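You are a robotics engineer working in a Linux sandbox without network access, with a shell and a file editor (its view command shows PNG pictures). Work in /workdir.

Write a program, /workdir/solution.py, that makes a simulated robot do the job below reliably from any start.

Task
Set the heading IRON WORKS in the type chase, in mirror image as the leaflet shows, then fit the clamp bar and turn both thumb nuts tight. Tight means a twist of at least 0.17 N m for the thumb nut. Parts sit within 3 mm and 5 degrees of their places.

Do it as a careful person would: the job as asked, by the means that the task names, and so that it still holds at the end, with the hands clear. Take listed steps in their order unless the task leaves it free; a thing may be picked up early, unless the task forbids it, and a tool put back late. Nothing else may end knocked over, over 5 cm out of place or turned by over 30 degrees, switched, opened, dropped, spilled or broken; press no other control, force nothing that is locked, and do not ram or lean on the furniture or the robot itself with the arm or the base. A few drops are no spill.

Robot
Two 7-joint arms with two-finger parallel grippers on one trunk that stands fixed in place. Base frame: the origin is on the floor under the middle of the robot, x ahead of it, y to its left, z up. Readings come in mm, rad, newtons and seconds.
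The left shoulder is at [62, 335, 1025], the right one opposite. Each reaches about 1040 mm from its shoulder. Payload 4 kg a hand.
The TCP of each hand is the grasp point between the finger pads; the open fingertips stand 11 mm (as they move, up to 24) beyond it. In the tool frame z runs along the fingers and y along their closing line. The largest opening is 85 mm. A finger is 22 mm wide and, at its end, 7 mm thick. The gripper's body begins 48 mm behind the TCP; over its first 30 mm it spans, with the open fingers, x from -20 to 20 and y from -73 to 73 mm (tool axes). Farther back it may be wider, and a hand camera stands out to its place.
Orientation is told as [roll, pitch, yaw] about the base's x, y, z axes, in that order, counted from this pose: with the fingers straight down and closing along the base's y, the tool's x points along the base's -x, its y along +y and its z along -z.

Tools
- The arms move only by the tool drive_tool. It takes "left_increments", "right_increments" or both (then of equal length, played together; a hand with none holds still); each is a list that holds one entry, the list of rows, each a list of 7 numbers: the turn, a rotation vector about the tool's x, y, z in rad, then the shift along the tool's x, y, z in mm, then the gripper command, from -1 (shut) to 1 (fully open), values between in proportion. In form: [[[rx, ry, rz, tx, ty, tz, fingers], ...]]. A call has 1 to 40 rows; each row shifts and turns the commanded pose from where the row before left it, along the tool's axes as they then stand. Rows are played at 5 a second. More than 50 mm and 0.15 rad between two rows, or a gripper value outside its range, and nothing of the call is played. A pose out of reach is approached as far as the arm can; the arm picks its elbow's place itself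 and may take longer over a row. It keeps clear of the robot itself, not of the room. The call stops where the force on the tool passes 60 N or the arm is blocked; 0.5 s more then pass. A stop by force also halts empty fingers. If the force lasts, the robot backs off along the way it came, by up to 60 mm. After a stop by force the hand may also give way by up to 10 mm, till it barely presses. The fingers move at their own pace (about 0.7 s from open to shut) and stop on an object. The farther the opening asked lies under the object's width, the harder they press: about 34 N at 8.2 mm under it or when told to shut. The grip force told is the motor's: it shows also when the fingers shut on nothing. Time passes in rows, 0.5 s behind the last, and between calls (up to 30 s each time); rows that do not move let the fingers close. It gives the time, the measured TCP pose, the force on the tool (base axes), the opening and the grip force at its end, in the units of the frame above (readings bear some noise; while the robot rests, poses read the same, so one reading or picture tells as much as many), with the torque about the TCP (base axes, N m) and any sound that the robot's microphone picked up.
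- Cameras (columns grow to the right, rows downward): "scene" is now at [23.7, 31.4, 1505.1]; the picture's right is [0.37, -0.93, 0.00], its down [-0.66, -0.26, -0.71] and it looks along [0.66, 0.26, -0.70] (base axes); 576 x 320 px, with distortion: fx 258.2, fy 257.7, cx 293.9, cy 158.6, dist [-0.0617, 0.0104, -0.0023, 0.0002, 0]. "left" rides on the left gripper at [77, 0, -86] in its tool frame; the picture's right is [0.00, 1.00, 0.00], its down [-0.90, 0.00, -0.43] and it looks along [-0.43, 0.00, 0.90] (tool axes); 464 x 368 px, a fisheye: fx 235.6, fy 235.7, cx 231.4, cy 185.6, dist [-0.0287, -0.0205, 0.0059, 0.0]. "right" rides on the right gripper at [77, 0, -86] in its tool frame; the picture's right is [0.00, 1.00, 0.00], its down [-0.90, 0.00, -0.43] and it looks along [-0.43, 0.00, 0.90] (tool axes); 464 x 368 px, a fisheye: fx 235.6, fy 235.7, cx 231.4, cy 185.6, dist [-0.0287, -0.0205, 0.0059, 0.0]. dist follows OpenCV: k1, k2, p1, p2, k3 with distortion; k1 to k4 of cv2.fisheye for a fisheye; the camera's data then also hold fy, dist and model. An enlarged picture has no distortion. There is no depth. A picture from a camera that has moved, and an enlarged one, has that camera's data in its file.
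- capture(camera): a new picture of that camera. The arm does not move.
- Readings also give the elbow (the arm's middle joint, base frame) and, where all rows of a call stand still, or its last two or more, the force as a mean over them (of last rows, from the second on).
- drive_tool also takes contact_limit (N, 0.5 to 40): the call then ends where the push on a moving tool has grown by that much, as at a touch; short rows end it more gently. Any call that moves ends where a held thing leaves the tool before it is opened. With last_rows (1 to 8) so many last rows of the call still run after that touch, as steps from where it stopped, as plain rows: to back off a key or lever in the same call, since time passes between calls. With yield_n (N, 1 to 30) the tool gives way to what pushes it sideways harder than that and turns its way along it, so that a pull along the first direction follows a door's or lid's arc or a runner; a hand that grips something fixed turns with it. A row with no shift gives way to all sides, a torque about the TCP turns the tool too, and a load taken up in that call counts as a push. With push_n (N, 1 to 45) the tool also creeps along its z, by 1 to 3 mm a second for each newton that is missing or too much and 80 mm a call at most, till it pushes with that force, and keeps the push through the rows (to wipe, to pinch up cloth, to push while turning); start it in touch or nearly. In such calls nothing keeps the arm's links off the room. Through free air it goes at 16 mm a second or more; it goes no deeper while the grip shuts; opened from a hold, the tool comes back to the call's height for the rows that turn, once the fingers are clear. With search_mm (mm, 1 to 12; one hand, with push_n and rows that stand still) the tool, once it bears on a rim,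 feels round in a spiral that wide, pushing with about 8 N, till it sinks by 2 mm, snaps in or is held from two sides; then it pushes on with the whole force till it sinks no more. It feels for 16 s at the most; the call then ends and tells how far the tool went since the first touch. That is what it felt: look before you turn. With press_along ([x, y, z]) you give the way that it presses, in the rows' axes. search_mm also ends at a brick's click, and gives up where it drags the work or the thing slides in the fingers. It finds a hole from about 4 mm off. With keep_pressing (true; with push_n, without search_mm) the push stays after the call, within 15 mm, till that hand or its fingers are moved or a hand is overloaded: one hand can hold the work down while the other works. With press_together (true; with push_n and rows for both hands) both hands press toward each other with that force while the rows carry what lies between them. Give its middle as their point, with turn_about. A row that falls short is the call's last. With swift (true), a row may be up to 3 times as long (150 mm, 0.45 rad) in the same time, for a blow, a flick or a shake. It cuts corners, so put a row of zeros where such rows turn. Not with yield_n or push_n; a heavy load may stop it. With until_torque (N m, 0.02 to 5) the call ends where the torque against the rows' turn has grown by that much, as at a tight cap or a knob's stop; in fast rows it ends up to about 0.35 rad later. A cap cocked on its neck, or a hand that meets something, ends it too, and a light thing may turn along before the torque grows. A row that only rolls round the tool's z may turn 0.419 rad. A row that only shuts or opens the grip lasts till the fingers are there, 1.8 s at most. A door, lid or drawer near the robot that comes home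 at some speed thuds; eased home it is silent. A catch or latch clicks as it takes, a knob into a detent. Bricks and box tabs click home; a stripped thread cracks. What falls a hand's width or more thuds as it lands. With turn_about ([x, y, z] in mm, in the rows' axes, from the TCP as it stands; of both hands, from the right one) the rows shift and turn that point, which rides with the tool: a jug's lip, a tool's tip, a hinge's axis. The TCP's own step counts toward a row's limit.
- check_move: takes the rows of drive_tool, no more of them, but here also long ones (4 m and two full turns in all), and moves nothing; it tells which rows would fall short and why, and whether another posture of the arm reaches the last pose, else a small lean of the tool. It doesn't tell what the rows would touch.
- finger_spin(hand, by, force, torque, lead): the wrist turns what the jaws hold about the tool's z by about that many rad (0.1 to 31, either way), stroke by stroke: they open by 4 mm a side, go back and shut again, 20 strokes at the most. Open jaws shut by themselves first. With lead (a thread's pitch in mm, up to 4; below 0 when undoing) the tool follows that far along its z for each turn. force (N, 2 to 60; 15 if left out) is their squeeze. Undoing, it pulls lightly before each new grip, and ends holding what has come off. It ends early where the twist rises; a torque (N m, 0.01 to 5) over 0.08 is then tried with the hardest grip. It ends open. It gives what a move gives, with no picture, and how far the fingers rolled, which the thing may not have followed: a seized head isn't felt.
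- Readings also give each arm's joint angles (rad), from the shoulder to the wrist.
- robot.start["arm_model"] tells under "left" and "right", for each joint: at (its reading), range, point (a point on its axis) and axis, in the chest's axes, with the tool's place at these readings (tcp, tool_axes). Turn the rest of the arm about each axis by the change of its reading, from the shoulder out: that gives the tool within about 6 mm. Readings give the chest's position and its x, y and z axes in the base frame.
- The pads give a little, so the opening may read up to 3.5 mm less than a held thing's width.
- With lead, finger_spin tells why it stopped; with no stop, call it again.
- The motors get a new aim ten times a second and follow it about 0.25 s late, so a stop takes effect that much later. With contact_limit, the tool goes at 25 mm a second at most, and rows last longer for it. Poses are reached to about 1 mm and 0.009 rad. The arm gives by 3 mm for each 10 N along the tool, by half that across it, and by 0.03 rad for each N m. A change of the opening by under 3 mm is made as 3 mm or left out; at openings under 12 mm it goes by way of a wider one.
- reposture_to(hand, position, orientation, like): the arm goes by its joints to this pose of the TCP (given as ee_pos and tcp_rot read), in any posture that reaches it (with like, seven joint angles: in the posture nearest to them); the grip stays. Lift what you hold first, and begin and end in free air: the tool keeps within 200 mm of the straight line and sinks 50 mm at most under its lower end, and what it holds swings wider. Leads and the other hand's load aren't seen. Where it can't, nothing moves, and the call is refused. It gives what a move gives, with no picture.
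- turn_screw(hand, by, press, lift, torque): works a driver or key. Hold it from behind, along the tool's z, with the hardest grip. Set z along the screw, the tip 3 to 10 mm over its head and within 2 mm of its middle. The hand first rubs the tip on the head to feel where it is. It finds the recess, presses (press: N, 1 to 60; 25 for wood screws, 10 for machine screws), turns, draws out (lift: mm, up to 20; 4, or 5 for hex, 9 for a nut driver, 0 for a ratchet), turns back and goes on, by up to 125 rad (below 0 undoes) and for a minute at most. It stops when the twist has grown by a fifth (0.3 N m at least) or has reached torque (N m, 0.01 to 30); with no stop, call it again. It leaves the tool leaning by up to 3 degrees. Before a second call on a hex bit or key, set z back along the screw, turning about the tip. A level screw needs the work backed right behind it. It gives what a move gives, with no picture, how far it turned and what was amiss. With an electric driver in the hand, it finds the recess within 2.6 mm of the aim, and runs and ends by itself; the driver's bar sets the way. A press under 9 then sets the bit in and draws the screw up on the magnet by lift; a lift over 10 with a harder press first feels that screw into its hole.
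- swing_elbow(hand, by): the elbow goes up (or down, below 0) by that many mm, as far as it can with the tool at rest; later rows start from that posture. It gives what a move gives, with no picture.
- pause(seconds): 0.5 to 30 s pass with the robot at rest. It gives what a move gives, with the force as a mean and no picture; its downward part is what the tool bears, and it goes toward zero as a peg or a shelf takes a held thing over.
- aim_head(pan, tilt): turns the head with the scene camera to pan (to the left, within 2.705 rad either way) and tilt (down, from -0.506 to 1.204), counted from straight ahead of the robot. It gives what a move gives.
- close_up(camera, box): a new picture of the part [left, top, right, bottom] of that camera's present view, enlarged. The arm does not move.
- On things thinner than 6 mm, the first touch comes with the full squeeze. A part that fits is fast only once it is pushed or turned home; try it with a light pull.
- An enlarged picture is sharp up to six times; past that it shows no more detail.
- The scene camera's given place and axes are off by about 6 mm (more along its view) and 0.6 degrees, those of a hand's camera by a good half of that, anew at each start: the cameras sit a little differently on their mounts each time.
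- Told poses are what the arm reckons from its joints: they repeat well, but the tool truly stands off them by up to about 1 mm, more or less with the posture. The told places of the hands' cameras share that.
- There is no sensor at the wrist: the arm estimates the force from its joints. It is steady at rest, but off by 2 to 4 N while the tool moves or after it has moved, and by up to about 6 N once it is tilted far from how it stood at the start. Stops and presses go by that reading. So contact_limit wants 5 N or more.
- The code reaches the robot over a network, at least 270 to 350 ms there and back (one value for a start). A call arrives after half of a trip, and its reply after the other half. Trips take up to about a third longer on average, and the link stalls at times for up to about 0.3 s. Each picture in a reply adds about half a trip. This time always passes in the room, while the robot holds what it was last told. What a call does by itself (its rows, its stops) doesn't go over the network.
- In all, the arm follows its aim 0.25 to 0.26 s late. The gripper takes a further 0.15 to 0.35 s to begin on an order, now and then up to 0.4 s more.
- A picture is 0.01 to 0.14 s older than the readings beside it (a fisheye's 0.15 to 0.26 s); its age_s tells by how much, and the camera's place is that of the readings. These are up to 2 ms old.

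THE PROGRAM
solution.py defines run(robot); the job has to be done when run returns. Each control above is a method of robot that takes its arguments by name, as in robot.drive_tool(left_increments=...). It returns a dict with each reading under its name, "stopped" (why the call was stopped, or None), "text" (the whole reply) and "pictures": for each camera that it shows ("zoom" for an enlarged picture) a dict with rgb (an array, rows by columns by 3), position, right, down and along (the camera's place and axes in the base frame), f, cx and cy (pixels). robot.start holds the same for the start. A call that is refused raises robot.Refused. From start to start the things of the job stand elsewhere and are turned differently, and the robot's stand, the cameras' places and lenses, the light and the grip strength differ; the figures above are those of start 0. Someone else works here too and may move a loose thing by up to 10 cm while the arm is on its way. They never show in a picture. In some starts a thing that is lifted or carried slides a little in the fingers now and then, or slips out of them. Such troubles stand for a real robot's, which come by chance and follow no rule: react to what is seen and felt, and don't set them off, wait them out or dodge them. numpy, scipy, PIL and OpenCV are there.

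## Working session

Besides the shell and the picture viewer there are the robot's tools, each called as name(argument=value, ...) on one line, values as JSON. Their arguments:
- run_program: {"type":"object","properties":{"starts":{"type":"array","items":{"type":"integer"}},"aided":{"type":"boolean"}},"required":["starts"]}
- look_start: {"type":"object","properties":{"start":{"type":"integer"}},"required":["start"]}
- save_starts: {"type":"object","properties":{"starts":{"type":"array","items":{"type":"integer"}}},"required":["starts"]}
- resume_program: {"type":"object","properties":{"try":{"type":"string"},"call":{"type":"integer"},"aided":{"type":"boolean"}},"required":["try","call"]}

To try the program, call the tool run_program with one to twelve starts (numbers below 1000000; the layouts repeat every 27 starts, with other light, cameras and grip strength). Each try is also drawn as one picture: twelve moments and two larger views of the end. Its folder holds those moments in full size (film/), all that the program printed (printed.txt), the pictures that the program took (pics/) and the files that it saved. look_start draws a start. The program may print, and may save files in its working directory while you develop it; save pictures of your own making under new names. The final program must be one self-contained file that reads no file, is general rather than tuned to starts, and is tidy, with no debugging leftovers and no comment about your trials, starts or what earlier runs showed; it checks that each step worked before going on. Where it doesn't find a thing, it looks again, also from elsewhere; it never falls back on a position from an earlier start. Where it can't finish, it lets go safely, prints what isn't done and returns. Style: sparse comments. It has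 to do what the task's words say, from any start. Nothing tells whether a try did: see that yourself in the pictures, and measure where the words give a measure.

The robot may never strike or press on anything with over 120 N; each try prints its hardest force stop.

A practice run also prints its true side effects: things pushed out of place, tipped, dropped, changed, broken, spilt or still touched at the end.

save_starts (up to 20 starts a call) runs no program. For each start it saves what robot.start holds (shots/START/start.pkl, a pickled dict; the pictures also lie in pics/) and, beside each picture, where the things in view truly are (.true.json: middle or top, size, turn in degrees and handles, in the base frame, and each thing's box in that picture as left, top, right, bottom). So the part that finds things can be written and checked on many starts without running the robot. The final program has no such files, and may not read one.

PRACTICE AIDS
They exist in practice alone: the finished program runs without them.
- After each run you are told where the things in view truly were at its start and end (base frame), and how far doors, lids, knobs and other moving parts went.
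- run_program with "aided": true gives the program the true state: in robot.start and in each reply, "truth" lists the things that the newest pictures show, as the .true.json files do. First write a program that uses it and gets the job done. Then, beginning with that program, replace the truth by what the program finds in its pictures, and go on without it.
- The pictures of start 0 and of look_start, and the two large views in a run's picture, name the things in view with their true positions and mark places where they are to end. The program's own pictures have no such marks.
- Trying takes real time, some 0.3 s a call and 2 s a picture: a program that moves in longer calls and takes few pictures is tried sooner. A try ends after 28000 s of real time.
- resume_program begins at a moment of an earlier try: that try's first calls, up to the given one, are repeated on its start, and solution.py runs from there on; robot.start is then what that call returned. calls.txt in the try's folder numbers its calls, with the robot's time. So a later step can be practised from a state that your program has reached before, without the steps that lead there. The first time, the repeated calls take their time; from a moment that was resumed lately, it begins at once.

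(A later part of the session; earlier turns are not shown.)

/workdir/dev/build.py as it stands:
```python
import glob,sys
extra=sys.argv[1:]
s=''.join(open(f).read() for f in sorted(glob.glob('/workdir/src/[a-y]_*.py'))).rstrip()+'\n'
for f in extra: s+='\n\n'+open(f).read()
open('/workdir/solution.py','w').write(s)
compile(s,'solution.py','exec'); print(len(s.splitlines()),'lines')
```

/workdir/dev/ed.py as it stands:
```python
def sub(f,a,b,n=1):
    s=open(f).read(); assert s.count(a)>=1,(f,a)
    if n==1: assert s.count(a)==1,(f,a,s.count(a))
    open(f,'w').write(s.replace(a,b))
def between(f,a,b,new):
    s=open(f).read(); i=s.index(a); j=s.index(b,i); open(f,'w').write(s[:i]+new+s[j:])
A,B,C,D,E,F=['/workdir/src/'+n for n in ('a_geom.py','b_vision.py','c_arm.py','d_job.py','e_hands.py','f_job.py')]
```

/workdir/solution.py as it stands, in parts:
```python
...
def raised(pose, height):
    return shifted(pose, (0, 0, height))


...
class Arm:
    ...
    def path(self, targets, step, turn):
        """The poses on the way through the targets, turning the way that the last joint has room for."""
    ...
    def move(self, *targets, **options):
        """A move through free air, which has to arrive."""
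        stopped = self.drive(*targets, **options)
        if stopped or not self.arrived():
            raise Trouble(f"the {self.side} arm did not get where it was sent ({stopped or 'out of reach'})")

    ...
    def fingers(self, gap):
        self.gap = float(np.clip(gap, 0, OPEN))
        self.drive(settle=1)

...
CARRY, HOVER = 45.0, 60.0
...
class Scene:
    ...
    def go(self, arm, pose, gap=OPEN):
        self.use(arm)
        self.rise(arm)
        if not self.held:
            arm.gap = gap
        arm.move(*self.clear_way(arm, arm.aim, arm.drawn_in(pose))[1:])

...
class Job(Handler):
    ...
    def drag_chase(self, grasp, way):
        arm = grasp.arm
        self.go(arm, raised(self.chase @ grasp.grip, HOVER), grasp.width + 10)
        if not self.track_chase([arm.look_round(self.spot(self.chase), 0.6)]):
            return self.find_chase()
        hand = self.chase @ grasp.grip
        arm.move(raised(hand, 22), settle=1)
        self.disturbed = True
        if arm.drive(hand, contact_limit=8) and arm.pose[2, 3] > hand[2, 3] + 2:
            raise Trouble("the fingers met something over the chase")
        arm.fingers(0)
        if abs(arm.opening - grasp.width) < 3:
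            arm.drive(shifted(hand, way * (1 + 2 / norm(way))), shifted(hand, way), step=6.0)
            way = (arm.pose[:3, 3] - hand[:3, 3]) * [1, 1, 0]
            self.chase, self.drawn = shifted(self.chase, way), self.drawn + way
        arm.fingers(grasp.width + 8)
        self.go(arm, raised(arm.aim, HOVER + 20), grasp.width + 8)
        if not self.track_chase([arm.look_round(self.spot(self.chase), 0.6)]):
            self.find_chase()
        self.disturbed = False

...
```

```bash
cd /workdir && cp solution_v7.py solution.py && for s in 213 1002; do echo "=== $s"; grep -n "spin\|TRUTH\|MEASURE thumb\|CORRUPT\|STRETCH\|DRAG\|PRINT\|drag_chase\|span_nut" runs/046_start$s/trace.txt | sed -e 's/F \[[^]]*\]//' | cut -c1-230 | head -90; done
```

```text
=== 213
86:TRUTH [('type chase', [702.0, 200.0, 755.0], 91.0, 'tilt', 0), ('thumb nut', [674.0, 124.0, 773.0], -6.0, 'tilt', 0), ('thumb nut', [673.0, -99.0, 746.0], 10.0, 'tilt', 0)]
91:PRINT thumb nut 1: it slipped out of the fingers; trying again
97:MEASURE thumb nut 1 () (array([-0.04, -0.06,  6.3 ]), 0.0, 'q', 0.86)
103:82 go<span_nut<_ft l t 195.9 [673.9, 124.3, 829.8]  op 36.0 q7 -0.1 
104:83 span_nut<_ft l t 198.7 [674.1, 125.0, 789.8]  op 36.0 q7 -0.1 
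105:84 spin<_spin<tighten<_ft l t 260.6 [674.2, 124.3, 787.0]  op 35.2 q7 2.8  fingers rolled=15.708 strokes=6
106:TRUTH [('type chase', [702.0, 199.0, 755.0], 91.0, 'tilt', 0), ('thumb nut', [674.0, 124.0, 770.0], 175.0, 'tilt', 0), ('thumb nut', [673.0, -99.0, 746.0], 10.0, 'tilt', 0)]
107:CORRUPT
113:MEASURE thumb nut 1 () None
127:MEASURE thumb nut 1 () (array([-0.07, -0.05,  3.21]), -0.0, 'q', 0.86)
128:100 go<span_nut<tighten<_ft l t 306.9 [673.6, 124.5, 829.3]  op 36.0 q7 -0.0 
129:101 span_nut<tighten<_ft l t 309.7 [673.7, 124.6, 789.3]  op 36.0 q7 -0.0 
130:102 spin<_spin<tighten<_ft l t 371.7 [674.4, 123.9, 786.7]  op 35.6 q7 2.8  fingers rolled=15.708 strokes=6
131:TRUTH [('type chase', [702.0, 199.0, 755.0], 91.0, 'tilt', 0), ('thumb nut', [674.0, 124.0, 767.0], -4.0, 'tilt', 0), ('thumb nut', [673.0, -99.0, 746.0], 10.0, 'tilt', 0)]
133:PRINT thumb nut 1: pretend; trying again
141:MEASURE thumb nut 1 () (array([-0.11, -0.11,  0.15]), -0.0, 'q', 0.88)
147:114 go<span_nut<_ft l t 408.1 [674.0, 125.3, 832.6]  op 36.4 q7 0.0 
148:115 span_nut<_ft l t 410.9 [673.8, 125.0, 791.6]  op 36.4 q7 0.0 
149:116 spin<_spin<tighten<_ft l t 478.9 [674.0, 124.5, 791.6]  op 35.6 q7 0.2 the twist at the wrist rose to the torque asked for fingers rolled=9.669 strokes=8
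150:TRUTH [('type chase', [702.0, 199.0, 755.0], 91.0, 'tilt', 0), ('thumb nut', [674.0, 124.0, 766.0], -17.0, 'tilt', 0), ('thumb nut', [673.0, -99.0, 746.0], 10.0, 'tilt', 0)]
151:CORRUPT
156:MEASURE thumb nut 1 () None
170:MEASURE thumb nut 1 () (array([-0.04, -0.08, -1.05]), -0.0, 'q', 0.86)
171:131 go<span_nut<tighten<_ft l t 508.8 [674.4, 124.8, 831.2]  op 36.4 q7 -0.0 
172:132 span_nut<tighten<_ft l t 511.6 [673.9, 125.2, 790.4]  op 36.4 q7 -0.0 
173:133 spin<_spin<tighten<_ft l t 563.3 [673.6, 124.6, 791.6]  op 36.8 q7 0.3 the twist at the wrist rose to the torque asked for fingers rolled=6.545 strokes=6
174:TRUTH [('type chase', [702.0, 199.0, 755.0], 91.0, 'tilt', 0), ('thumb nut', [674.0, 124.0, 766.0], -19.0, 'tilt', 0), ('thumb nut', [673.0, -99.0, 746.0], 10.0, 'tilt', 0)]
179:MEASURE thumb nut 1 () (array([ 0.  , -0.  , -1.25]), -0.0, 'q', 0.7)
180:STRETCH 703.8315846981378
192:148 go<drag_chase<draw_chase_near<_ft l t 585.6 [731.4, 128.4, 847.4]  op 16.0 q7 0.5 
193:149 pic 44 drag_chase<draw_chase_near<_ft
195:150 drag_chase<draw_chase_near<_ft l t 587.5 [731.0, 127.4, 809.8]  op 16.0 q7 0.4 
196:151 drag_chase<draw_chase_near<_ft l t 589.6 [731.5, 127.0, 787.7]  op 16.0 q7 0.4 
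197:152 fingers<drag_chase<draw_chase_near<_ft l t 591.0 [731.9, 127.3, 788.0]  op 7.2 q7 0.4 
198:153 drag_chase<draw_chase_near<_ft l t 593.2 [719.5, 131.5, 788.6]  op 7.2 q7 0.5 
199:154 fingers<drag_chase<draw_chase_near<_ft l t 595.3 [719.5, 131.4, 788.6]  op 14.0 q7 0.5 
200:155 rise<go<drag_chase<draw_chase_near l t 596.4 [719.3, 140.3, 818.9]  op 14.0 q7 0.5 
201:156 go<drag_chase<draw_chase_near<_ft l t 598.0 [718.7, 140.4, 867.7]  op 14.0 q7 0.5 
202:157 pic 45 drag_chase<draw_chase_near<_ft
204:DRAG [-12.4   13.05   0.  ] 6
205:TRUTH [('type chase', [696.0, 203.0, 755.0], 88.0, 'tilt', 0), ('thumb nut', [663.0, 129.0, 766.0], -22.0, 'tilt', 0), ('thumb nut', [673.0, -99.0, 746.0], 10.0, 'tilt', 0)]
236:182 spin<_spin<tighten<fit_nut l t 708.6 [723.2, 127.2, 790.6]  op 35.6 q7 2.8  fingers rolled=15.533 strokes=6
237:TRUTH [('type chase', [696.0, 203.0, 755.0], 88.0, 'tilt', 0), ('thumb nut', [663.0, 129.0, 766.0], -22.0, 'tilt', 0), ('thumb nut', [723.0, 127.0, 770.0], -142.0, 'tilt', 0)]
242:MEASURE thumb nut 2 () (array([-0.01,  0.  ,  3.3 ]), -0.0, 'q', 0.79)
243:187 go<span_nut<tighten<fit_nut l t 718.2 [723.1, 127.0, 830.3]  op 35.6 q7 0.0 
244:188 span_nut<tighten<fit_nut<_f l t 721.0 [722.9, 127.1, 790.5]  op 35.6 q7 0.0 
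245:189 spin<_spin<tighten<fit_nut l t 784.8 [723.2, 127.1, 788.0]  op 36.0 q7 2.8  fingers rolled=15.533 strokes=6
246:TRUTH [('type chase', [696.0, 203.0, 755.0], 88.0, 'tilt', 0), ('thumb nut', [663.0, 129.0, 766.0], -22.0, 'tilt', 0), ('thumb nut', [723.0, 127.0, 767.0], 47.0, 'tilt', 0)]
251:MEASURE thumb nut 2 () (array([-0.04,  0.  ,  0.08]), -0.0, 'q', 0.75)
252:194 go<span_nut<tighten<fit_nut l t 794.4 [723.1, 127.4, 830.2]  op 36.0 q7 0.0 
253:195 span_nut<tighten<fit_nut<_f l t 797.2 [723.6, 127.4, 790.0]  op 36.0 q7 0.0 
254:196 spin<_spin<tighten<fit_nut l t 877.3 [723.6, 126.5, 789.5]  op 36.4 q7 0.7  fingers rolled=12.95 strokes=8
255:TRUTH [('type chase', [696.0, 203.0, 755.0], 88.0, 'tilt', 0), ('thumb nut', [663.0, 129.0, 766.0], -22.0, 'tilt', 0), ('thumb nut', [723.0, 127.0, 766.0], 14.0, 'tilt', 0)]
260:MEASURE thumb nut 2 () (array([-0.04, -0.01, -1.39]), -0.0, 'q', 0.67)
261:201 go<span_nut<tighten<fit_nut l t 883.4 [723.6, 126.9, 829.9]  op 36.4 q7 -0.0 
262:202 span_nut<tighten<fit_nut<_f l t 886.2 [723.7, 127.6, 789.3]  op 36.4 q7 -0.0 
263:203 spin<_spin<tighten<fit_nut l t 952.5 [725.1, 128.1, 788.8]  op 36.8 q7 2.8  fingers rolled=12.409 strokes=6
264:TRUTH [('type chase', [696.0, 203.0, 755.0], 88.0, 'tilt', 0), ('thumb nut', [663.0, 129.0, 766.0], -22.0, 'tilt', 0), ('thumb nut', [723.0, 127.0, 766.0], 11.0, 'tilt', 0)]
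269:MEASURE thumb nut 2 () (array([-0.02, -0.01, -1.17]), -0.0, 'q', 0.7)
270:208 go<span_nut<tighten<fit_nut l t 961.9 [722.8, 126.7, 830.7]  op 36.8 q7 0.0 
271:209 span_nut<tighten<fit_nut<_f l t 964.7 [723.4, 127.1, 790.4]  op 36.8 q7 0.0 
272:210 spin<_spin<tighten<fit_nut l t 1039.2 [723.8, 127.1, 790.4]  op 36.4 q7 2.8  fingers rolled=15.533 strokes=7
273:TRUTH [('type chase', [696.0, 203.0, 755.0], 88.0, 'tilt', 0), ('thumb nut', [663.0, 129.0, 766.0], -22.0, 'tilt', 0), ('thumb nut', [723.0, 127.0, 766.0], 9.0, 'tilt', 0)]
278:MEASURE thumb nut 2 () (array([-0.04, -0.  , -1.24]), -0.0, 'q', 0.71)
279:215 go<span_nut<tighten<fit_nut l t 1048.5 [723.7, 126.9, 830.0]  op 36.4 q7 0.0 
280:216 span_nut<tighten<fit_nut<_f l t 1051.3 [723.3, 127.7, 790.2]  op 36.4 q7 0.0 
281:217 spin<_spin<tighten<fit_nut l t 1126.3 [723.3, 127.3, 789.9]  op 36.4 q7 1.3  fingers rolled=11.362 strokes=7
282:TRUTH [('type chase', [696.0, 203.0, 755.0], 88.0, 'tilt', 0), ('thumb nut', [663.0, 129.0, 766.0], -22.0, 'tilt', 0), ('thumb nut', [723.0, 127.0, 766.0], 7.0, 'tilt', 0)]
287:MEASURE thumb nut 2 () (array([-0.04, -0.  , -1.31]), -0.0, 'q', 0.68)
288:222 go<span_nut<tighten<fit_nut l t 1133.5 [723.1, 127.1, 830.7]  op 36.4 q7 0.0 
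289:223 span_nut<tighten<fit_nut<_f l t 1136.3 [723.1, 127.1, 789.6]  op 36.4 q7 0.0 
290:224 spin<_spin<tighten<fit_nut l t 1148.2 [723.2, 127.3, 790.0]  op 36.0 q7 0.0 the twist at the wrist rose to the torque asked for fingers rolled=0.035 strokes=2
291:TRUTH [('type chase', [696.0, 203.0, 755.0], 88.0, 'tilt', 0), ('thumb nut', [663.0, 129.0, 766.0], -22.0, 'tilt', 0), ('thumb nut', [723.0, 127.0, 766.0], 7.0, 'tilt', 0)]
296:MEASURE thumb nut 2 () (array([-0.03, -0.  , -1.3 ]), -0.0, 'q', 0.69)
297:229 go<span_nut<tighten<fit_nut l t 1153.4 [723.5, 127.2, 831.0]  op 36.0 q7 0.0 
298:230 span_nut<tighten<fit_nut<_f l t 1156.2 [723.4, 128.1, 790.3]  op 35.6 q7 0.0 
299:231 spin<_spin<tighten<fit_nut l t 1193.8 [723.5, 126.8, 790.8]  op 35.6 q7 1.4 the twist at the wrist rose to the torque asked for fingers rolled=4.154 strokes=6
300:TRUTH [('type chase', [696.0, 203.0, 755.0], 88.0, 'tilt', 0), ('thumb nut', [663.0, 129.0, 766.0], -22.0, 'tilt', 0), ('thumb nut', [723.0, 127.0, 766.0], 7.0, 'tilt', 0)]
305:MEASURE thumb nut 2 () (array([-0.04, -0.01, -1.25]), -0.0, 'q', 0.71)
311:MEASURE thumb nut 1 () (array([-0.1 , -0.1 , -1.23]), -0.0, 'q', 0.87)
313:MEASURE thumb nut 2 () (array([-0.09, -0.07, -1.13]), -0.0, 'q', 0.84)
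315:PRINT All is set and tight.
=== 1002
36:PRINT clamp bar: it slipped out of the fingers; trying again
93:TRUTH [('type chase', [720.0, 246.0, 755.0], -90.0, 'tilt', 0), ('thumb nut', [750.0, 320.0, 773.0], 70.0, 'tilt', 0), ('thumb nut', [671.0, -183.0, 746.0], -166.0, 'tilt', 0)]
98:PRINT thumb nut 1: it slipped out of the fingers; trying again
104:MEASURE thumb nut 1 () (array([-0.12,  0.05,  6.41]), 0.0, 'q', 0.77)
110:83 go<span_nut<_ft l t 208.1 [749.1, 319.9, 830.3]  op 36.0 q7 0.0 
111:84 span_nut<_ft l t 210.9 [749.1, 320.0, 790.2]  op 36.0 q7 0.0 
112:85 spin<_spin<tighten<_ft l t 273.0 [749.2, 320.0, 787.6]  op 35.5 q7 2.8  fingers rolled=15.533 strokes=6
113:TRUTH [('type chase', [720.0, 246.0, 755.0], -90.0, 'tilt', 0), ('thumb nut', [750.0, 320.0, 770.0], -99.0, 'tilt', 0), ('thumb nut', [671.0, -183.0, 746.0], -166.0, 'tilt', 0)]
114:CORRUPT
119:MEASURE thumb nut 1 () None
133:MEASURE thumb nut 1 () (array([-0.26, -0.01,  3.08]), 0.0, 'q', 0.67)
134:100 go<span_nut<tighten<_ft l t 309.6 [748.8, 319.5, 829.5]  op 36.5 q7 -0.0 
135:101 span_nut<tighten<_ft l t 312.4 [748.8, 320.1, 789.3]  op 36.5 q7 -0.0 
136:102 spin<_spin<tighten<_ft l t 375.3 [749.5, 320.1, 786.6]  op 35.5 q7 2.8  fingers rolled=15.533 strokes=6
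137:TRUTH [('type chase', [720.0, 246.0, 755.0], -90.0, 'tilt', 0), ('thumb nut', [750.0, 320.0, 767.0], 90.0, 'tilt', 0), ('thumb nut', [671.0, -183.0, 746.0], -166.0, 'tilt', 0)]
139:PRINT thumb nut 1: pretend; trying again
146:MEASURE thumb nut 1 () (array([-0.28,  0.05, -0.06]), -0.0, 'q', 0.76)
152:113 go<span_nut<_ft l t 401.9 [749.4, 319.6, 829.2]  op 36.5 q7 0.0 
153:114 span_nut<_ft l t 404.7 [749.2, 319.5, 790.1]  op 36.5 q7 0.0 
154:115 spin<_spin<tighten<_ft l t 471.1 [749.5, 320.3, 788.7]  op 36.8 q7 2.8  fingers rolled=15.533 strokes=6
155:TRUTH [('type chase', [720.0, 246.0, 755.0], -90.0, 'tilt', 0), ('thumb nut', [750.0, 320.0, 766.0], 57.0, 'tilt', 0), ('thumb nut', [671.0, -183.0, 746.0], -166.0, 'tilt', 0)]
156:CORRUPT
161:MEASURE thumb nut 1 () None
175:MEASURE thumb nut 1 () (array([-0.22,  0.07, -1.45]), 0.0, 'q', 0.77)
176:130 go<span_nut<tighten<_ft l t 505.8 [749.2, 319.5, 830.4]  op 36.5 q7 0.0 
177:131 span_nut<tighten<_ft l t 508.6 [749.2, 319.9, 790.3]  op 36.5 q7 0.0 
178:132 spin<_spin<tighten<_ft l t 569.4 [750.3, 320.4, 790.4]  op 36.5 q7 2.8  fingers rolled=12.392 strokes=6
179:TRUTH [('type chase', [720.0, 246.0, 755.0], -90.0, 'tilt', 0), ('thumb nut', [750.0, 320.0, 766.0], 55.0, 'tilt', 0), ('thumb nut', [671.0, -183.0, 746.0], -166.0, 'tilt', 0)]
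184:MEASURE thumb nut 1 () (array([-0.1 ,  0.01, -1.71]), -0.0, 'q', 0.73)
185:137 go<span_nut<tighten<_ft l t 578.7 [750.2, 320.2, 830.3]  op 36.5 q7 0.0 
186:138 span_nut<tighten<_ft l t 581.6 [750.7, 319.6, 789.7]  op 36.5 q7 0.0 
187:139 spin<_spin<tighten<_ft l t 615.3 [749.6, 319.6, 790.4]  op 35.5 q7 0.9 the twist at the wrist rose to the torque asked for fingers rolled=4.102 strokes=4
188:TRUTH [('type chase', [720.0, 246.0, 755.0], -90.0, 'tilt', 0), ('thumb nut', [750.0, 320.0, 766.0], 54.0, 'tilt', 0), ('thumb nut', [671.0, -183.0, 746.0], -166.0, 'tilt', 0)]
193:MEASURE thumb nut 1 () (array([-0.09,  0.01, -1.92]), -0.0, 'q', 0.74)
194:144 go<span_nut<tighten<_ft l t 621.9 [749.7, 319.9, 829.8]  op 35.5 q7 0.0 
195:145 span_nut<tighten<_ft l t 624.7 [750.0, 319.9, 790.6]  op 35.5 q7 0.0 
196:146 spin<_spin<tighten<_ft l t 671.9 [749.8, 320.0, 790.5]  op 36.0 q7 0.5 the twist at the wrist rose to the torque asked for fingers rolled=6.528 strokes=5
197:TRUTH [('type chase', [720.0, 246.0, 755.0], -90.0, 'tilt', 0), ('thumb nut', [750.0, 320.0, 766.0], 53.0, 'tilt', 0), ('thumb nut', [671.0, -183.0, 746.0], -166.0, 'tilt', 0)]
202:MEASURE thumb nut 1 () (array([-0.11,  0.01, -1.63]), -0.0, 'q', 0.75)
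203:STRETCH 629.2148279873489
204:PRINT thumb nut 2: row 1 steps farther than a row can; nothing moved; trying again
205:PRINT thumb nut 2: row 1 steps farther than a row can; nothing moved; trying again
206:PRINT thumb nut 2: row 1 steps farther than a row can; nothing moved; trying again
207:PRINT thumb nut 2: row 1 steps farther than a row can; nothing moved; trying again
208:PRINT thumb nut 2: row 1 steps farther than a row can; nothing moved; trying again
209:PRINT thumb nut 2: row 1 steps farther than a row can; nothing moved; trying again
210:PRINT thumb nut 2: row 1 steps farther than a row can; nothing moved; trying again
211:PRINT thumb nut 2: row 1 steps farther than a row can; nothing moved; trying again
212:PRINT thumb nut 2: row 1 steps farther than a row can; nothing moved; trying again
213:PRINT thumb nut 2: row 1 steps farther than a row can; nothing moved; trying again
214:PRINT row 1 steps farther than a row can; nothing moved
215:PRINT row 1 steps farther than a row can; nothing moved
216:PRINT Not done: thumb nut 2
```

```bash
cd /workdir && tail -22 runs/046_start1002/trace.txt | cut -c1-220; diff -r src src_v7
```

```text
146 spin<_spin<tighten<_ft l t 671.9 [749.8, 320.0, 790.5] F [-0.7, 1.9, 1.7] op 36.0 q7 0.5 the twist at the wrist rose to the torque asked for fingers rolled=6.528 strokes=5
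TRUTH [('type chase', [720.0, 246.0, 755.0], -90.0, 'tilt', 0), ('thumb nut', [750.0, 320.0, 766.0], 53.0, 'tilt', 0), ('thumb nut', [671.0, -183.0, 746.0], -166.0, 'tilt', 0)]
148 tighten<_ft l t 674.5 [749.9, 319.5, 805.6] F [-0.5, 0.9, 1.5] op 36.0 q7 0.0 
149 check<tighten<_ft l t 675.9 [749.8, 319.7, 840.7] F [-2.8, 1.6, 0.2] op 36.0 q7 0.0 
150 pic 47 check<tighten<_ft
CHASE True [719.55 247.01 739.6 ] -90.0
MEASURE thumb nut 1 () (array([-0.11,  0.01, -1.63]), -0.0, 'q', 0.75)
STRETCH 629.2148279873489
PRINT thumb nut 2: row 1 steps farther than a row can; nothing moved; trying again
PRINT thumb nut 2: row 1 steps farther than a row can; nothing moved; trying again
PRINT thumb nut 2: row 1 steps farther than a row can; nothing moved; trying again
PRINT thumb nut 2: row 1 steps farther than a row can; nothing moved; trying again
PRINT thumb nut 2: row 1 steps farther than a row can; nothing moved; trying again
PRINT thumb nut 2: row 1 steps farther than a row can; nothing moved; trying again
PRINT thumb nut 2: row 1 steps farther than a row can; nothing moved; trying again
PRINT thumb nut 2: row 1 steps farther than a row can; nothing moved; trying again
PRINT thumb nut 2: row 1 steps farther than a row can; nothing moved; trying again
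PRINT thumb nut 2: row 1 steps farther than a row can; nothing moved; trying again
PRINT row 1 steps farther than a row can; nothing moved
PRINT row 1 steps farther than a row can; nothing moved
PRINT Not done: thumb nut 2
real 740 cpu 117
diff -r src/d_job.py src_v7/d_job.py
24c24
< TWISTS = (0.3,) * 6 + (0.25, 0.25, 0.22, 0.22) + (0.2,) * 6
---
> TWISTS = (0.3,) * 6 + (0.25, 0.22, 0.2, 0.2)
302c302
<         return part if part.score > (0.46 if step.kind == "nut" else 0.38) else None
---
>         return part if part.score > 0.38 else None
diff -r src/f_job.py src_v7/f_job.py
59d58
<             self.find_on_stud(self.todo[0])
70,77d68
<     def find_on_stud(self, step):
<         """A nut that was lost over its stud may well sit on it."""
<         for part in self.lost[:1]:
<             if (part.kind == step.kind == "nut" and apart(part.pose, self.at(step)) < 15
<                     and self.measure(step, self.look_over_chase())):
<                 self.lost.remove(part)
<                 self.on_thread = step
< 
135,136d125
<         options += [(25 + 10 * abs(lean), arm, pinch(6, STUD_X, y, STUD_TOP - 8 + 11 * abs(lean), yaw, lean), 6)
<                     for y in (STUD_Y, -STUD_Y) for yaw in np.arange(8) * PI / 4 for lean in (0, 0.15, 0.3)]
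182a172,175
>         if step is self.on_thread:
>             self.go(self.left, raised(self.hand_at_nut(step), HOVER), 36)
>             self.left.move(self.hand_at_nut(step))
>             return self.tighten(step)
188,190d180
<         if step is self.on_thread:
<             self.span_nut(step)
<             return self.tighten(step)
356,360d345
<     def span_nut(self, step):
<         self.go(self.left, raised(self.hand_at_nut(step), 40), 36)
<         if self.left.drive(self.hand_at_nut(step), contact_limit=10) or not self.left.arrived():
<             raise Trouble("the fingers did not get round it")
< 
362c347,355
<         """Turns a nut until it is down and has twice withstood the twist, which eases off if the fingers slip."""
---
>         for _ in range(3):
>             tight = self.run_down(step)
>             if self.offset(step, self.check(step))[2] < 1.5 and tight:
>                 return
>             self.left.move(self.hand_at_nut(step))
>         raise DeadEnd("it does not run down tight")
> 
>     def run_down(self, step):
>         """Turns a nut until it has twice withstood the twist, which eases off if the fingers keep slipping."""
365,369c358,362
<             withstood = arm.spin(torque) >= TWISTS[-1]
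<             # The twisting can drag the chase along, so the nut is measured anew each time.
<             arm.move(raised(arm.aim, 15), raised(self.hand_at_nut(step), 15), settle=0)
<             seated = self.offset(step, self.check(step))[2] < 2
<             stops += withstood and seated
---
>             stops += arm.spin(torque) >= TWISTS[-1]
>             if arm.opening < 28:
>                 self.miss(step)
>                 raise Trouble("it has come off its stud")
>             arm.move(self.hand_at_nut(step))
371,373c364,365
<                 return
<             self.span_nut(step)
<         raise DeadEnd("it does not run down tight")
---
>                 return True
>         return False
```

```bash
cd /workdir && for s in 213 1001 217; do echo "=== $s"; grep -A32 "^STRETCH" runs/046_start$s/trace.txt | cut -c1-200; done; for s in 1001 217; do echo "== $s"; grep "spin<" runs/046_start$s/trace.txt | sed -e 's/F \[[^]]*\]//' -e 's/spin<[^ ]* l//' | cut -c1-170; done
```

```text
=== 213
STRETCH 703.8315846981378
138 go<recheck<shift<draw_chase_near l t 570.0 [612.8, 248.6, 831.5] F [1.7, -1.2, -1.1] op 33.5 q7 0.0 
139 pic 43 recheck<shift<draw_chase_near<_ft
RECHECK True ('R', 611.0, 247.5, 750.2, 'up', 0.0, 0.0, 1.0, 'yaw', 80, 'q', 0.8) left 12.0
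140 pick<shift<draw_chase_near<_ft l t 572.1 [611.7, 248.9, 797.2] F [1.3, -1.9, -0.2] op 33.5 q7 0.0 
141 pick<shift<draw_chase_near<_ft l t 574.3 [612.6, 248.4, 770.9] F [0.5, -1.3, 1.6] op 33.5 q7 0.0 
142 fingers<pick<shift<draw_chase_near l t 575.7 [612.7, 248.4, 771.1] F [0.5, -1.4, 1.7] op 22.0 q7 0.0 
143 carry<put_down<shift<draw_chase_near l t 577.7 [573.0, 224.7, 815.8] F [0.8, -0.3, -0.6] op 22.0 q7 -0.0 
144 put_down<shift<draw_chase_near<_ft l t 578.7 [573.8, 223.9, 787.9] F [0.5, -0.3, -0.9] op 22.0 q7 -0.0 
145 put_down<shift<draw_chase_near<_ft l t 580.5 [573.1, 223.5, 771.0] F [0.3, -0.4, 0.8] op 22.0 q7 -0.0 stopped in row 3 (left hand): the force on the tool changed by as much
146 fingers<release<put_down<shift l t 581.9 [573.1, 223.5, 771.0] F [0.1, -0.6, 0.6] op 30.0 q7 -0.0 
147 rise<put_down<shift<draw_chase_near l t 583.1 [572.9, 224.0, 817.0] F [-0.3, -0.5, -0.6] op 30.0 q7 -0.0 
148 go<drag_chase<draw_chase_near<_ft l t 585.6 [731.4, 128.4, 847.4] F [-0.9, 0.5, -1.0] op 16.0 q7 0.5 
149 pic 44 drag_chase<draw_chase_near<_ft
CHASE True [701.66 197.61 740.03] 91.3
150 drag_chase<draw_chase_near<_ft l t 587.5 [731.0, 127.4, 809.8] F [0.3, -2.1, -0.9] op 16.0 q7 0.4 
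151 drag_chase<draw_chase_near<_ft l t 589.6 [731.5, 127.0, 787.7] F [0.3, -1.2, -0.5] op 16.0 q7 0.4 
152 fingers<drag_chase<draw_chase_near<_ft l t 591.0 [731.9, 127.3, 788.0] F [1.2, -0.3, -0.6] op 7.2 q7 0.4 
153 drag_chase<draw_chase_near<_ft l t 593.2 [719.5, 131.5, 788.6] F [6.3, -9.4, -0.4] op 7.2 q7 0.5 
154 fingers<drag_chase<draw_chase_near<_ft l t 595.3 [719.5, 131.4, 788.6] F [1.8, -0.9, -0.3] op 14.0 q7 0.5 
155 rise<go<drag_chase<draw_chase_near l t 596.4 [719.3, 140.3, 818.9] F [0.0, -1.3, 0.1] op 14.0 q7 0.5 
156 go<drag_chase<draw_chase_near<_ft l t 598.0 [718.7, 140.4, 867.7] F [1.2, -1.1, 0.5] op 14.0 q7 0.5 
157 pic 45 drag_chase<draw_chase_near<_ft
CHASE True [695.31 200.96 739.98] 88.2
DRAG [-12.4   13.05   0.  ] 6
TRUTH [('type chase', [696.0, 203.0, 755.0], 88.0, 'tilt', 0), ('thumb nut', [663.0, 129.0, 766.0], -22.0, 'tilt', 0), ('thumb nut', [673.0, -99.0, 746.0], 10.0, 'tilt', 0)]
159 park<use<go<recheck l t 604.4 [393.1, 503.2, 1059.5] F [-0.8, -0.6, -1.0] op 14.0 q7 0.0 
160 go<recheck<shift<take r t 608.8 [674.5, -97.9, 828.6] F [0.9, -3.1, -0.4] op 36.4 q7 -2.1 
161 pic 46 recheck<shift<take<_ft
RECHECK True ('nut', 672.3, -99.1, 746.2, 'up', 0.0, 0.0, 1.0, 'yaw', 0, 'q', 0.84) right 12.0
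162 pick<shift<take<_ft r t 610.8 [673.3, -98.4, 793.0] F [1.4, -1.9, -0.3] op 36.4 q7 -2.1 
163 pick<shift<take<_ft r t 613.0 [673.6, -99.0, 767.1] F [-0.1, -0.6, -0.6] op 36.4 q7 -2.1 
164 fingers<pick<shift<take r t 614.4 [673.6, -99.0, 767.3] F [-0.3, -0.6, -0.2] op 24.1 q7 -2.1 
=== 1001
STRETCH 635.8049486567058
160 go<drag_chase<draw_chase_near<_ft l t 736.2 [687.2, 261.0, 848.3] F [0.5, -0.9, 1.5] op 16.0 q7 -0.1 
161 pic 48 drag_chase<draw_chase_near<_ft
CHASE True [719.89 186.34 740.48] -91.5
162 drag_chase<draw_chase_near<_ft l t 738.3 [686.8, 260.8, 810.4] F [0.4, 0.0, 1.8] op 16.0 q7 -0.1 
163 drag_chase<draw_chase_near<_ft l t 740.4 [686.7, 260.9, 787.8] F [1.3, 0.5, 2.3] op 16.0 q7 -0.1 
164 fingers<drag_chase<draw_chase_near<_ft l t 741.8 [686.8, 261.2, 788.0] F [1.4, 1.5, 2.7] op 7.7 q7 -0.1 
165 drag_chase<draw_chase_near<_ft l t 744.0 [675.0, 263.1, 788.6] F [6.9, -8.1, 2.5] op 7.7 q7 -0.1 
166 fingers<drag_chase<draw_chase_near<_ft l t 746.1 [675.0, 263.1, 788.6] F [1.0, -0.2, 2.4] op 14.4 q7 -0.1 
167 rise<go<drag_chase<draw_chase_near l t 747.1 [672.4, 271.6, 819.6] F [1.6, -0.8, 2.0] op 14.4 q7 -0.1 
168 go<drag_chase<draw_chase_near<_ft l t 748.7 [672.4, 271.5, 868.2] F [0.8, 0.0, 1.4] op 14.4 q7 -0.1 
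169 pic 49 drag_chase<draw_chase_near<_ft
CHASE True [714.36 189.64 740.34] -88.6
DRAG [-14.62  10.5    0.  ] 6
TRUTH [('type chase', [713.0, 190.0, 755.0], -89.0, 'tilt', 0), ('thumb nut', [700.0, 23.0, 746.0], 107.0, 'tilt', 0), ('thumb nut', [742.0, 265.0, 766.0], -35.0, 'tilt', 0)]
171 go<recheck<take<_ft l t 752.8 [699.2, 20.9, 826.5] F [0.1, -1.3, 1.1] op 36.5 q7 0.0 
172 pic 50 recheck<take<_ft
RECHECK True ('nut', 701.2, 21.9, 746.4, 'up', 0.0, 0.0, 1.0, 'yaw', 0, 'q', 0.83) left 12.0
173 pick<take<_ft l t 755.3 [699.3, 21.7, 792.5] F [0.3, -1.2, 1.7] op 36.5 q7 0.0 
174 pick<take<_ft l t 757.5 [699.6, 21.6, 766.5] F [1.0, -1.4, 1.3] op 36.5 q7 0.0 
175 fingers<pick<take<_ft l t 759.1 [699.7, 21.5, 766.8] F [1.1, -1.5, 1.5] op 23.0 q7 0.0 
176 pic 51 look_at_hold<inspect_hold<_ft
HOLD nut [-0.21 -0.01 -0.07] [-0.12 -0.13  0.24] q 0.89
HOLD nut [-0.3  0.  -0.2] [-0.11 -1.31  0.24] q 0.89
177 carry<_ft l t 763.8 [679.6, 262.6, 811.9] F [1.1, -0.8, 0.8] op 23.0 q7 0.0 
178 pic 52 look_at_hold<allow_for_slide<_ft
HOLD nut [ 0.23 -0.02 -0.26] [-0.1  -1.47  0.24] q 0.89
HOLD nut [ 0.23 -0.02 -0.26] [-0.1  -1.47  0.24] q 0.89
179 pic 53 line_up<_ft
CHASE True [714.24 189.63 740.36] -88.6
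180 fit_nut<_f<_ft l t 766.5 [680.2, 262.4, 801.1] F [1.2, -0.7, 1.3] op 23.0 q7 0.0 
181 fit_nut<_f<_ft l t 768.9 [680.9, 262.6, 794.2] F [2.0, -0.8, 2.8] op 23.0 q7 0.0 stopped in row 8 (left hand): the force on the tool changed by as much
182 spin<_spin<tighten<fit_nut l t 830.8 [680.4, 262.7, 792.1] F [0.9, -1.0, 1.4] op 35.5 q7 2.8  fingers rolled=15.708 strokes=6
=== 217
STRETCH 630.1609786791205
144 go<drag_chase<draw_chase_near<_ft l t 687.2 [686.4, 346.2, 848.2] F [-1.1, 0.2, -0.5] op 16.0 q7 -0.1 
145 pic 43 drag_chase<draw_chase_near<_ft
CHASE True [732.57 278.56 740.12] -80.7
146 drag_chase<draw_chase_near<_ft l t 689.4 [686.2, 346.8, 809.3] F [-0.3, 0.1, -1.2] op 16.0 q7 -0.1 
147 drag_chase<draw_chase_near<_ft l t 691.6 [686.6, 347.2, 787.8] F [-0.7, -0.2, 1.1] op 16.0 q7 -0.1 
148 fingers<drag_chase<draw_chase_near<_ft l t 693.0 [686.8, 346.7, 788.1] F [-0.7, -1.8, 0.9] op 7.5 q7 -0.1 
149 drag_chase<draw_chase_near<_ft l t 695.3 [675.1, 347.5, 789.2] F [4.9, -9.7, 0.0] op 7.5 q7 -0.1 
150 fingers<drag_chase<draw_chase_near<_ft l t 697.2 [675.2, 347.5, 789.2] F [-1.6, -1.2, 0.6] op 14.3 q7 -0.1 
151 rise<go<drag_chase<draw_chase_near l t 698.2 [670.1, 355.2, 819.1] F [-1.0, -0.6, -1.1] op 14.3 q7 -0.1 
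152 go<drag_chase<draw_chase_near<_ft l t 699.9 [671.4, 355.1, 867.9] F [-0.7, -1.7, 0.4] op 14.3 q7 -0.1 
153 pic 44 drag_chase<draw_chase_near<_ft
CHASE True [727.09 281.3  740.04] -78.8
DRAG [-15.93   8.38   0.  ] 6
TRUTH [('type chase', [727.0, 281.0, 755.0], -79.0, 'tilt', 0), ('thumb nut', [659.0, -105.0, 746.0], 101.0, 'tilt', 0), ('thumb nut', [742.0, 360.0, 766.0], -56.0, 'tilt', 0)]
155 go<drag_chase<draw_chase_near<_ft l t 703.7 [680.2, 350.7, 848.2] F [2.1, -0.5, 0.9] op 14.3 q7 0.6 
156 pic 45 drag_chase<draw_chase_near<_ft
CHASE True [727.4  280.87 739.89] -78.8
157 drag_chase<draw_chase_near<_ft l t 705.9 [680.9, 350.1, 809.8] F [0.0, -0.8, -0.2] op 14.3 q7 0.6 
158 drag_chase<draw_chase_near<_ft l t 708.1 [680.2, 349.8, 788.3] F [-1.2, -0.9, -0.1] op 14.3 q7 0.6 
159 fingers<drag_chase<draw_chase_near<_ft l t 709.7 [680.4, 350.0, 788.5] F [-0.5, -0.3, -0.7] op 7.1 q7 0.6 
160 drag_chase<draw_chase_near<_ft l t 711.6 [675.4, 350.8, 789.0] F [6.5, -4.6, 0.3] op 7.1 q7 0.6 
161 fingers<drag_chase<draw_chase_near<_ft l t 713.5 [675.3, 350.8, 788.9] F [-0.7, -1.1, 0.3] op 13.9 q7 0.6 
162 rise<go<drag_chase<draw_chase_near l t 714.5 [670.9, 354.5, 819.1] F [0.0, -2.5, -0.9] op 13.9 q7 0.6 
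163 go<drag_chase<draw_chase_near<_ft l t 716.2 [671.4, 354.5, 868.8] F [0.8, -0.3, -0.1] op 13.9 q7 0.6 
164 pic 46 drag_chase<draw_chase_near<_ft
CHASE True [725.15 280.92 739.86] -77.7
DRAG [-8.87  4.62  0.  ] 6
TRUTH [('type chase', [725.0, 282.0, 755.0], -78.0, 'tilt', 0), ('thumb nut', [659.0, -105.0, 746.0], 101.0, 'tilt', 0), ('thumb nut', [739.0, 361.0, 766.0], -55.0, 'tilt', 0)]
166 park<use<go<recheck l t 722.6 [391.7, 503.6, 1060.9] F [-0.9, -0.5, -0.9] op 13.9 q7 0.0 
167 fingers<look_at_pads<use<go r t 724.5 [392.1, -502.0, 1059.8] F [0.4, 1.0, -0.4] op 39.4 q7 0.2 
168 pic 47 look_at_pads<use<go<recheck
169 fingers<look_at_pads<use<go r t 727.0 [392.1, -502.0, 1059.8] F [0.4, 1.0, -0.4] op 85.3 q7 0.2 
== 1001
94  t 284.5 [750.5, 259.2, 789.2]  op 35.5 q7 2.8  fingers rolled=15.533 strokes=6
111  t 387.2 [750.3, 258.9, 788.6]  op 35.8 q7 2.8  fingers rolled=15.533 strokes=6
124  t 479.2 [751.2, 259.6, 787.5]  op 35.8 q7 2.8  fingers rolled=12.392 strokes=7
141  t 587.8 [751.5, 260.1, 790.6]  op 36.8 q7 2.8  fingers rolled=15.533 strokes=6
148  t 640.4 [750.3, 259.3, 791.0]  op 35.8 q7 1.4 the twist at the wrist rose to the torque asked for fingers rolled=4.451 strokes=5
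155  t 729.0 [750.7, 259.5, 789.4]  op 35.8 q7 1.0 the twist at the wrist rose to the torque asked for fingers rolled=13.404 strokes=7
182  t 830.8 [680.4, 262.7, 792.1]  op 35.5 q7 2.8  fingers rolled=15.708 strokes=6
190  t 915.1 [680.3, 262.8, 786.8]  op 35.5 q7 2.8  fingers rolled=15.708 strokes=6
198  t 1010.5 [681.0, 262.6, 789.3]  op 35.8 q7 0.8 the twist at the wrist rose to the torque asked for fingers rolled=12.985 strokes=7
205  t 1079.1 [681.0, 264.1, 791.7]  op 35.5 q7 1.5  fingers rolled=9.076 strokes=7
212  t 1148.6 [681.2, 262.5, 791.5]  op 35.8 q7 0.4 the twist at the wrist rose to the torque asked for fingers rolled=9.425 strokes=6
== 217
78  t 245.5 [749.4, 356.6, 788.5]  op 35.7 q7 2.8  fingers rolled=15.533 strokes=6
95  t 348.4 [749.4, 356.7, 786.1]  op 36.0 q7 2.8  fingers rolled=15.533 strokes=6
108  t 451.2 [749.5, 356.7, 789.2]  op 36.7 q7 2.6  fingers rolled=12.147 strokes=8
125  t 560.1 [749.8, 356.9, 790.8]  op 36.0 q7 2.8  fingers rolled=15.533 strokes=6
132  t 617.7 [749.2, 356.5, 790.6]  op 36.7 q7 2.3 the twist at the wrist rose to the torque asked for fingers rolled=5.533 strokes=6
139  t 678.1 [749.1, 356.5, 790.3]  op 36.0 q7 2.0 it turns too hard, or the strokes slip, at about 0.27 N m fingers rolled=7.697 strokes=5
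193  t 842.2 [679.0, 347.9, 791.3]  op 35.7 q7 2.8  fingers rolled=15.708 strokes=6
200  t 917.5 [680.0, 348.0, 787.8]  op 35.7 q7 2.8  fingers rolled=15.708 strokes=6
208  t 1009.8 [679.8, 347.9, 788.2]  op 36.0 q7 2.8  fingers rolled=15.708 strokes=6
215  t 1084.1 [678.9, 347.5, 790.7]  op 36.0 q7 2.8  fingers rolled=12.584 strokes=6
222  t 1158.1 [680.5, 346.8, 791.3]  op 36.7 q7 0.9  fingers rolled=10.402 strokes=6
229  t 1240.7 [679.9, 348.3, 790.5]  op 36.0 q7 2.8  fingers rolled=15.708 strokes=6
236  t 1304.3 [680.5, 349.1, 790.6]  op 36.7 q7 1.8 the twist at the wrist rose to the torque asked for fingers rolled=8.308 strokes=5
243  t 1386.0 [679.9, 347.6, 790.7]  op 36.0 q7 0.9 the twist at the wrist rose to the torque asked for fingers rolled=10.996 strokes=7
```

```bash
cd /workdir && python - <<'EOF'
import sys; sys.path.insert(0,'dev')
from ed import *
sub(F,"""        arm.fingers(grasp.width + 8)
        self.go(arm, raised(arm.aim, HOVER + 20), grasp.width + 8)
""","""        arm.fingers(grasp.width + 8)
        arm.move(raised(arm.pose, 20))
        self.go(arm, raised(arm.aim, HOVER), grasp.width + 8)
""")
EOF
python dev/build.py && awk 'length>120 {print FILENAME": "FNR}' solution.py; python -m pyflakes solution.py 2>&1 | head; grep -n "open(\|pickle\|truth\|trace\|run_down" solution.py; grep -n "^\s*#" solution.py | cut -c1-150; cp solution.py solution_v8.py; rm -rf src_v8; cp -r src src_v8
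```

```text
2143 lines
python3.13: No module named pyflakes
827:                norm(centre - c) < 5 and np.trace(turn.T @ t) > 2.85 for t, c in tried):
17:# ---------------------------------------------------------------- poses (4 x 4, mm)
85:# ---------------------------------------------------------------- the parts
87:# Chase frame: on the table under its middle, x toward the end wall, y toward the first line.
282:# ---------------------------------------------------------------- the hand
284:# Hand frame: at the TCP, z toward the wrist, y along the closing line, the camera on the side of -x.
328:# ---------------------------------------------------------------- pictures
398:# ---------------------------------------------------------------- fitting shapes to edges
540:# ---------------------------------------------------------------- finding parts
613:# kind: feature, map step, least correlation, least contrast
925:        # Glare is as pale as the floor, but no edge parts it from the wood.
947:# ---------------------------------------------------------------- the arms
1114:# ---------------------------------------------------------------- the steps
1153:# ---------------------------------------------------------------- looking about
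1421:# ---------------------------------------------------------------- picking and placing
1758:                # A nut looks the same from both sides, so it counts as facing the way that it did.
1764:# ---------------------------------------------------------------- the job
1809:    # ------------------------------------------------------------ putting things right
1866:    # ------------------------------------------------------------ bringing the chase within reach
1944:    # ------------------------------------------------------------ fitting
2032:        # Pressing down bends the arm outward, so a block goes in more easily from the robot's side.
2130:            # The twisting can drag the chase along, so the nut is measured anew each time.
```

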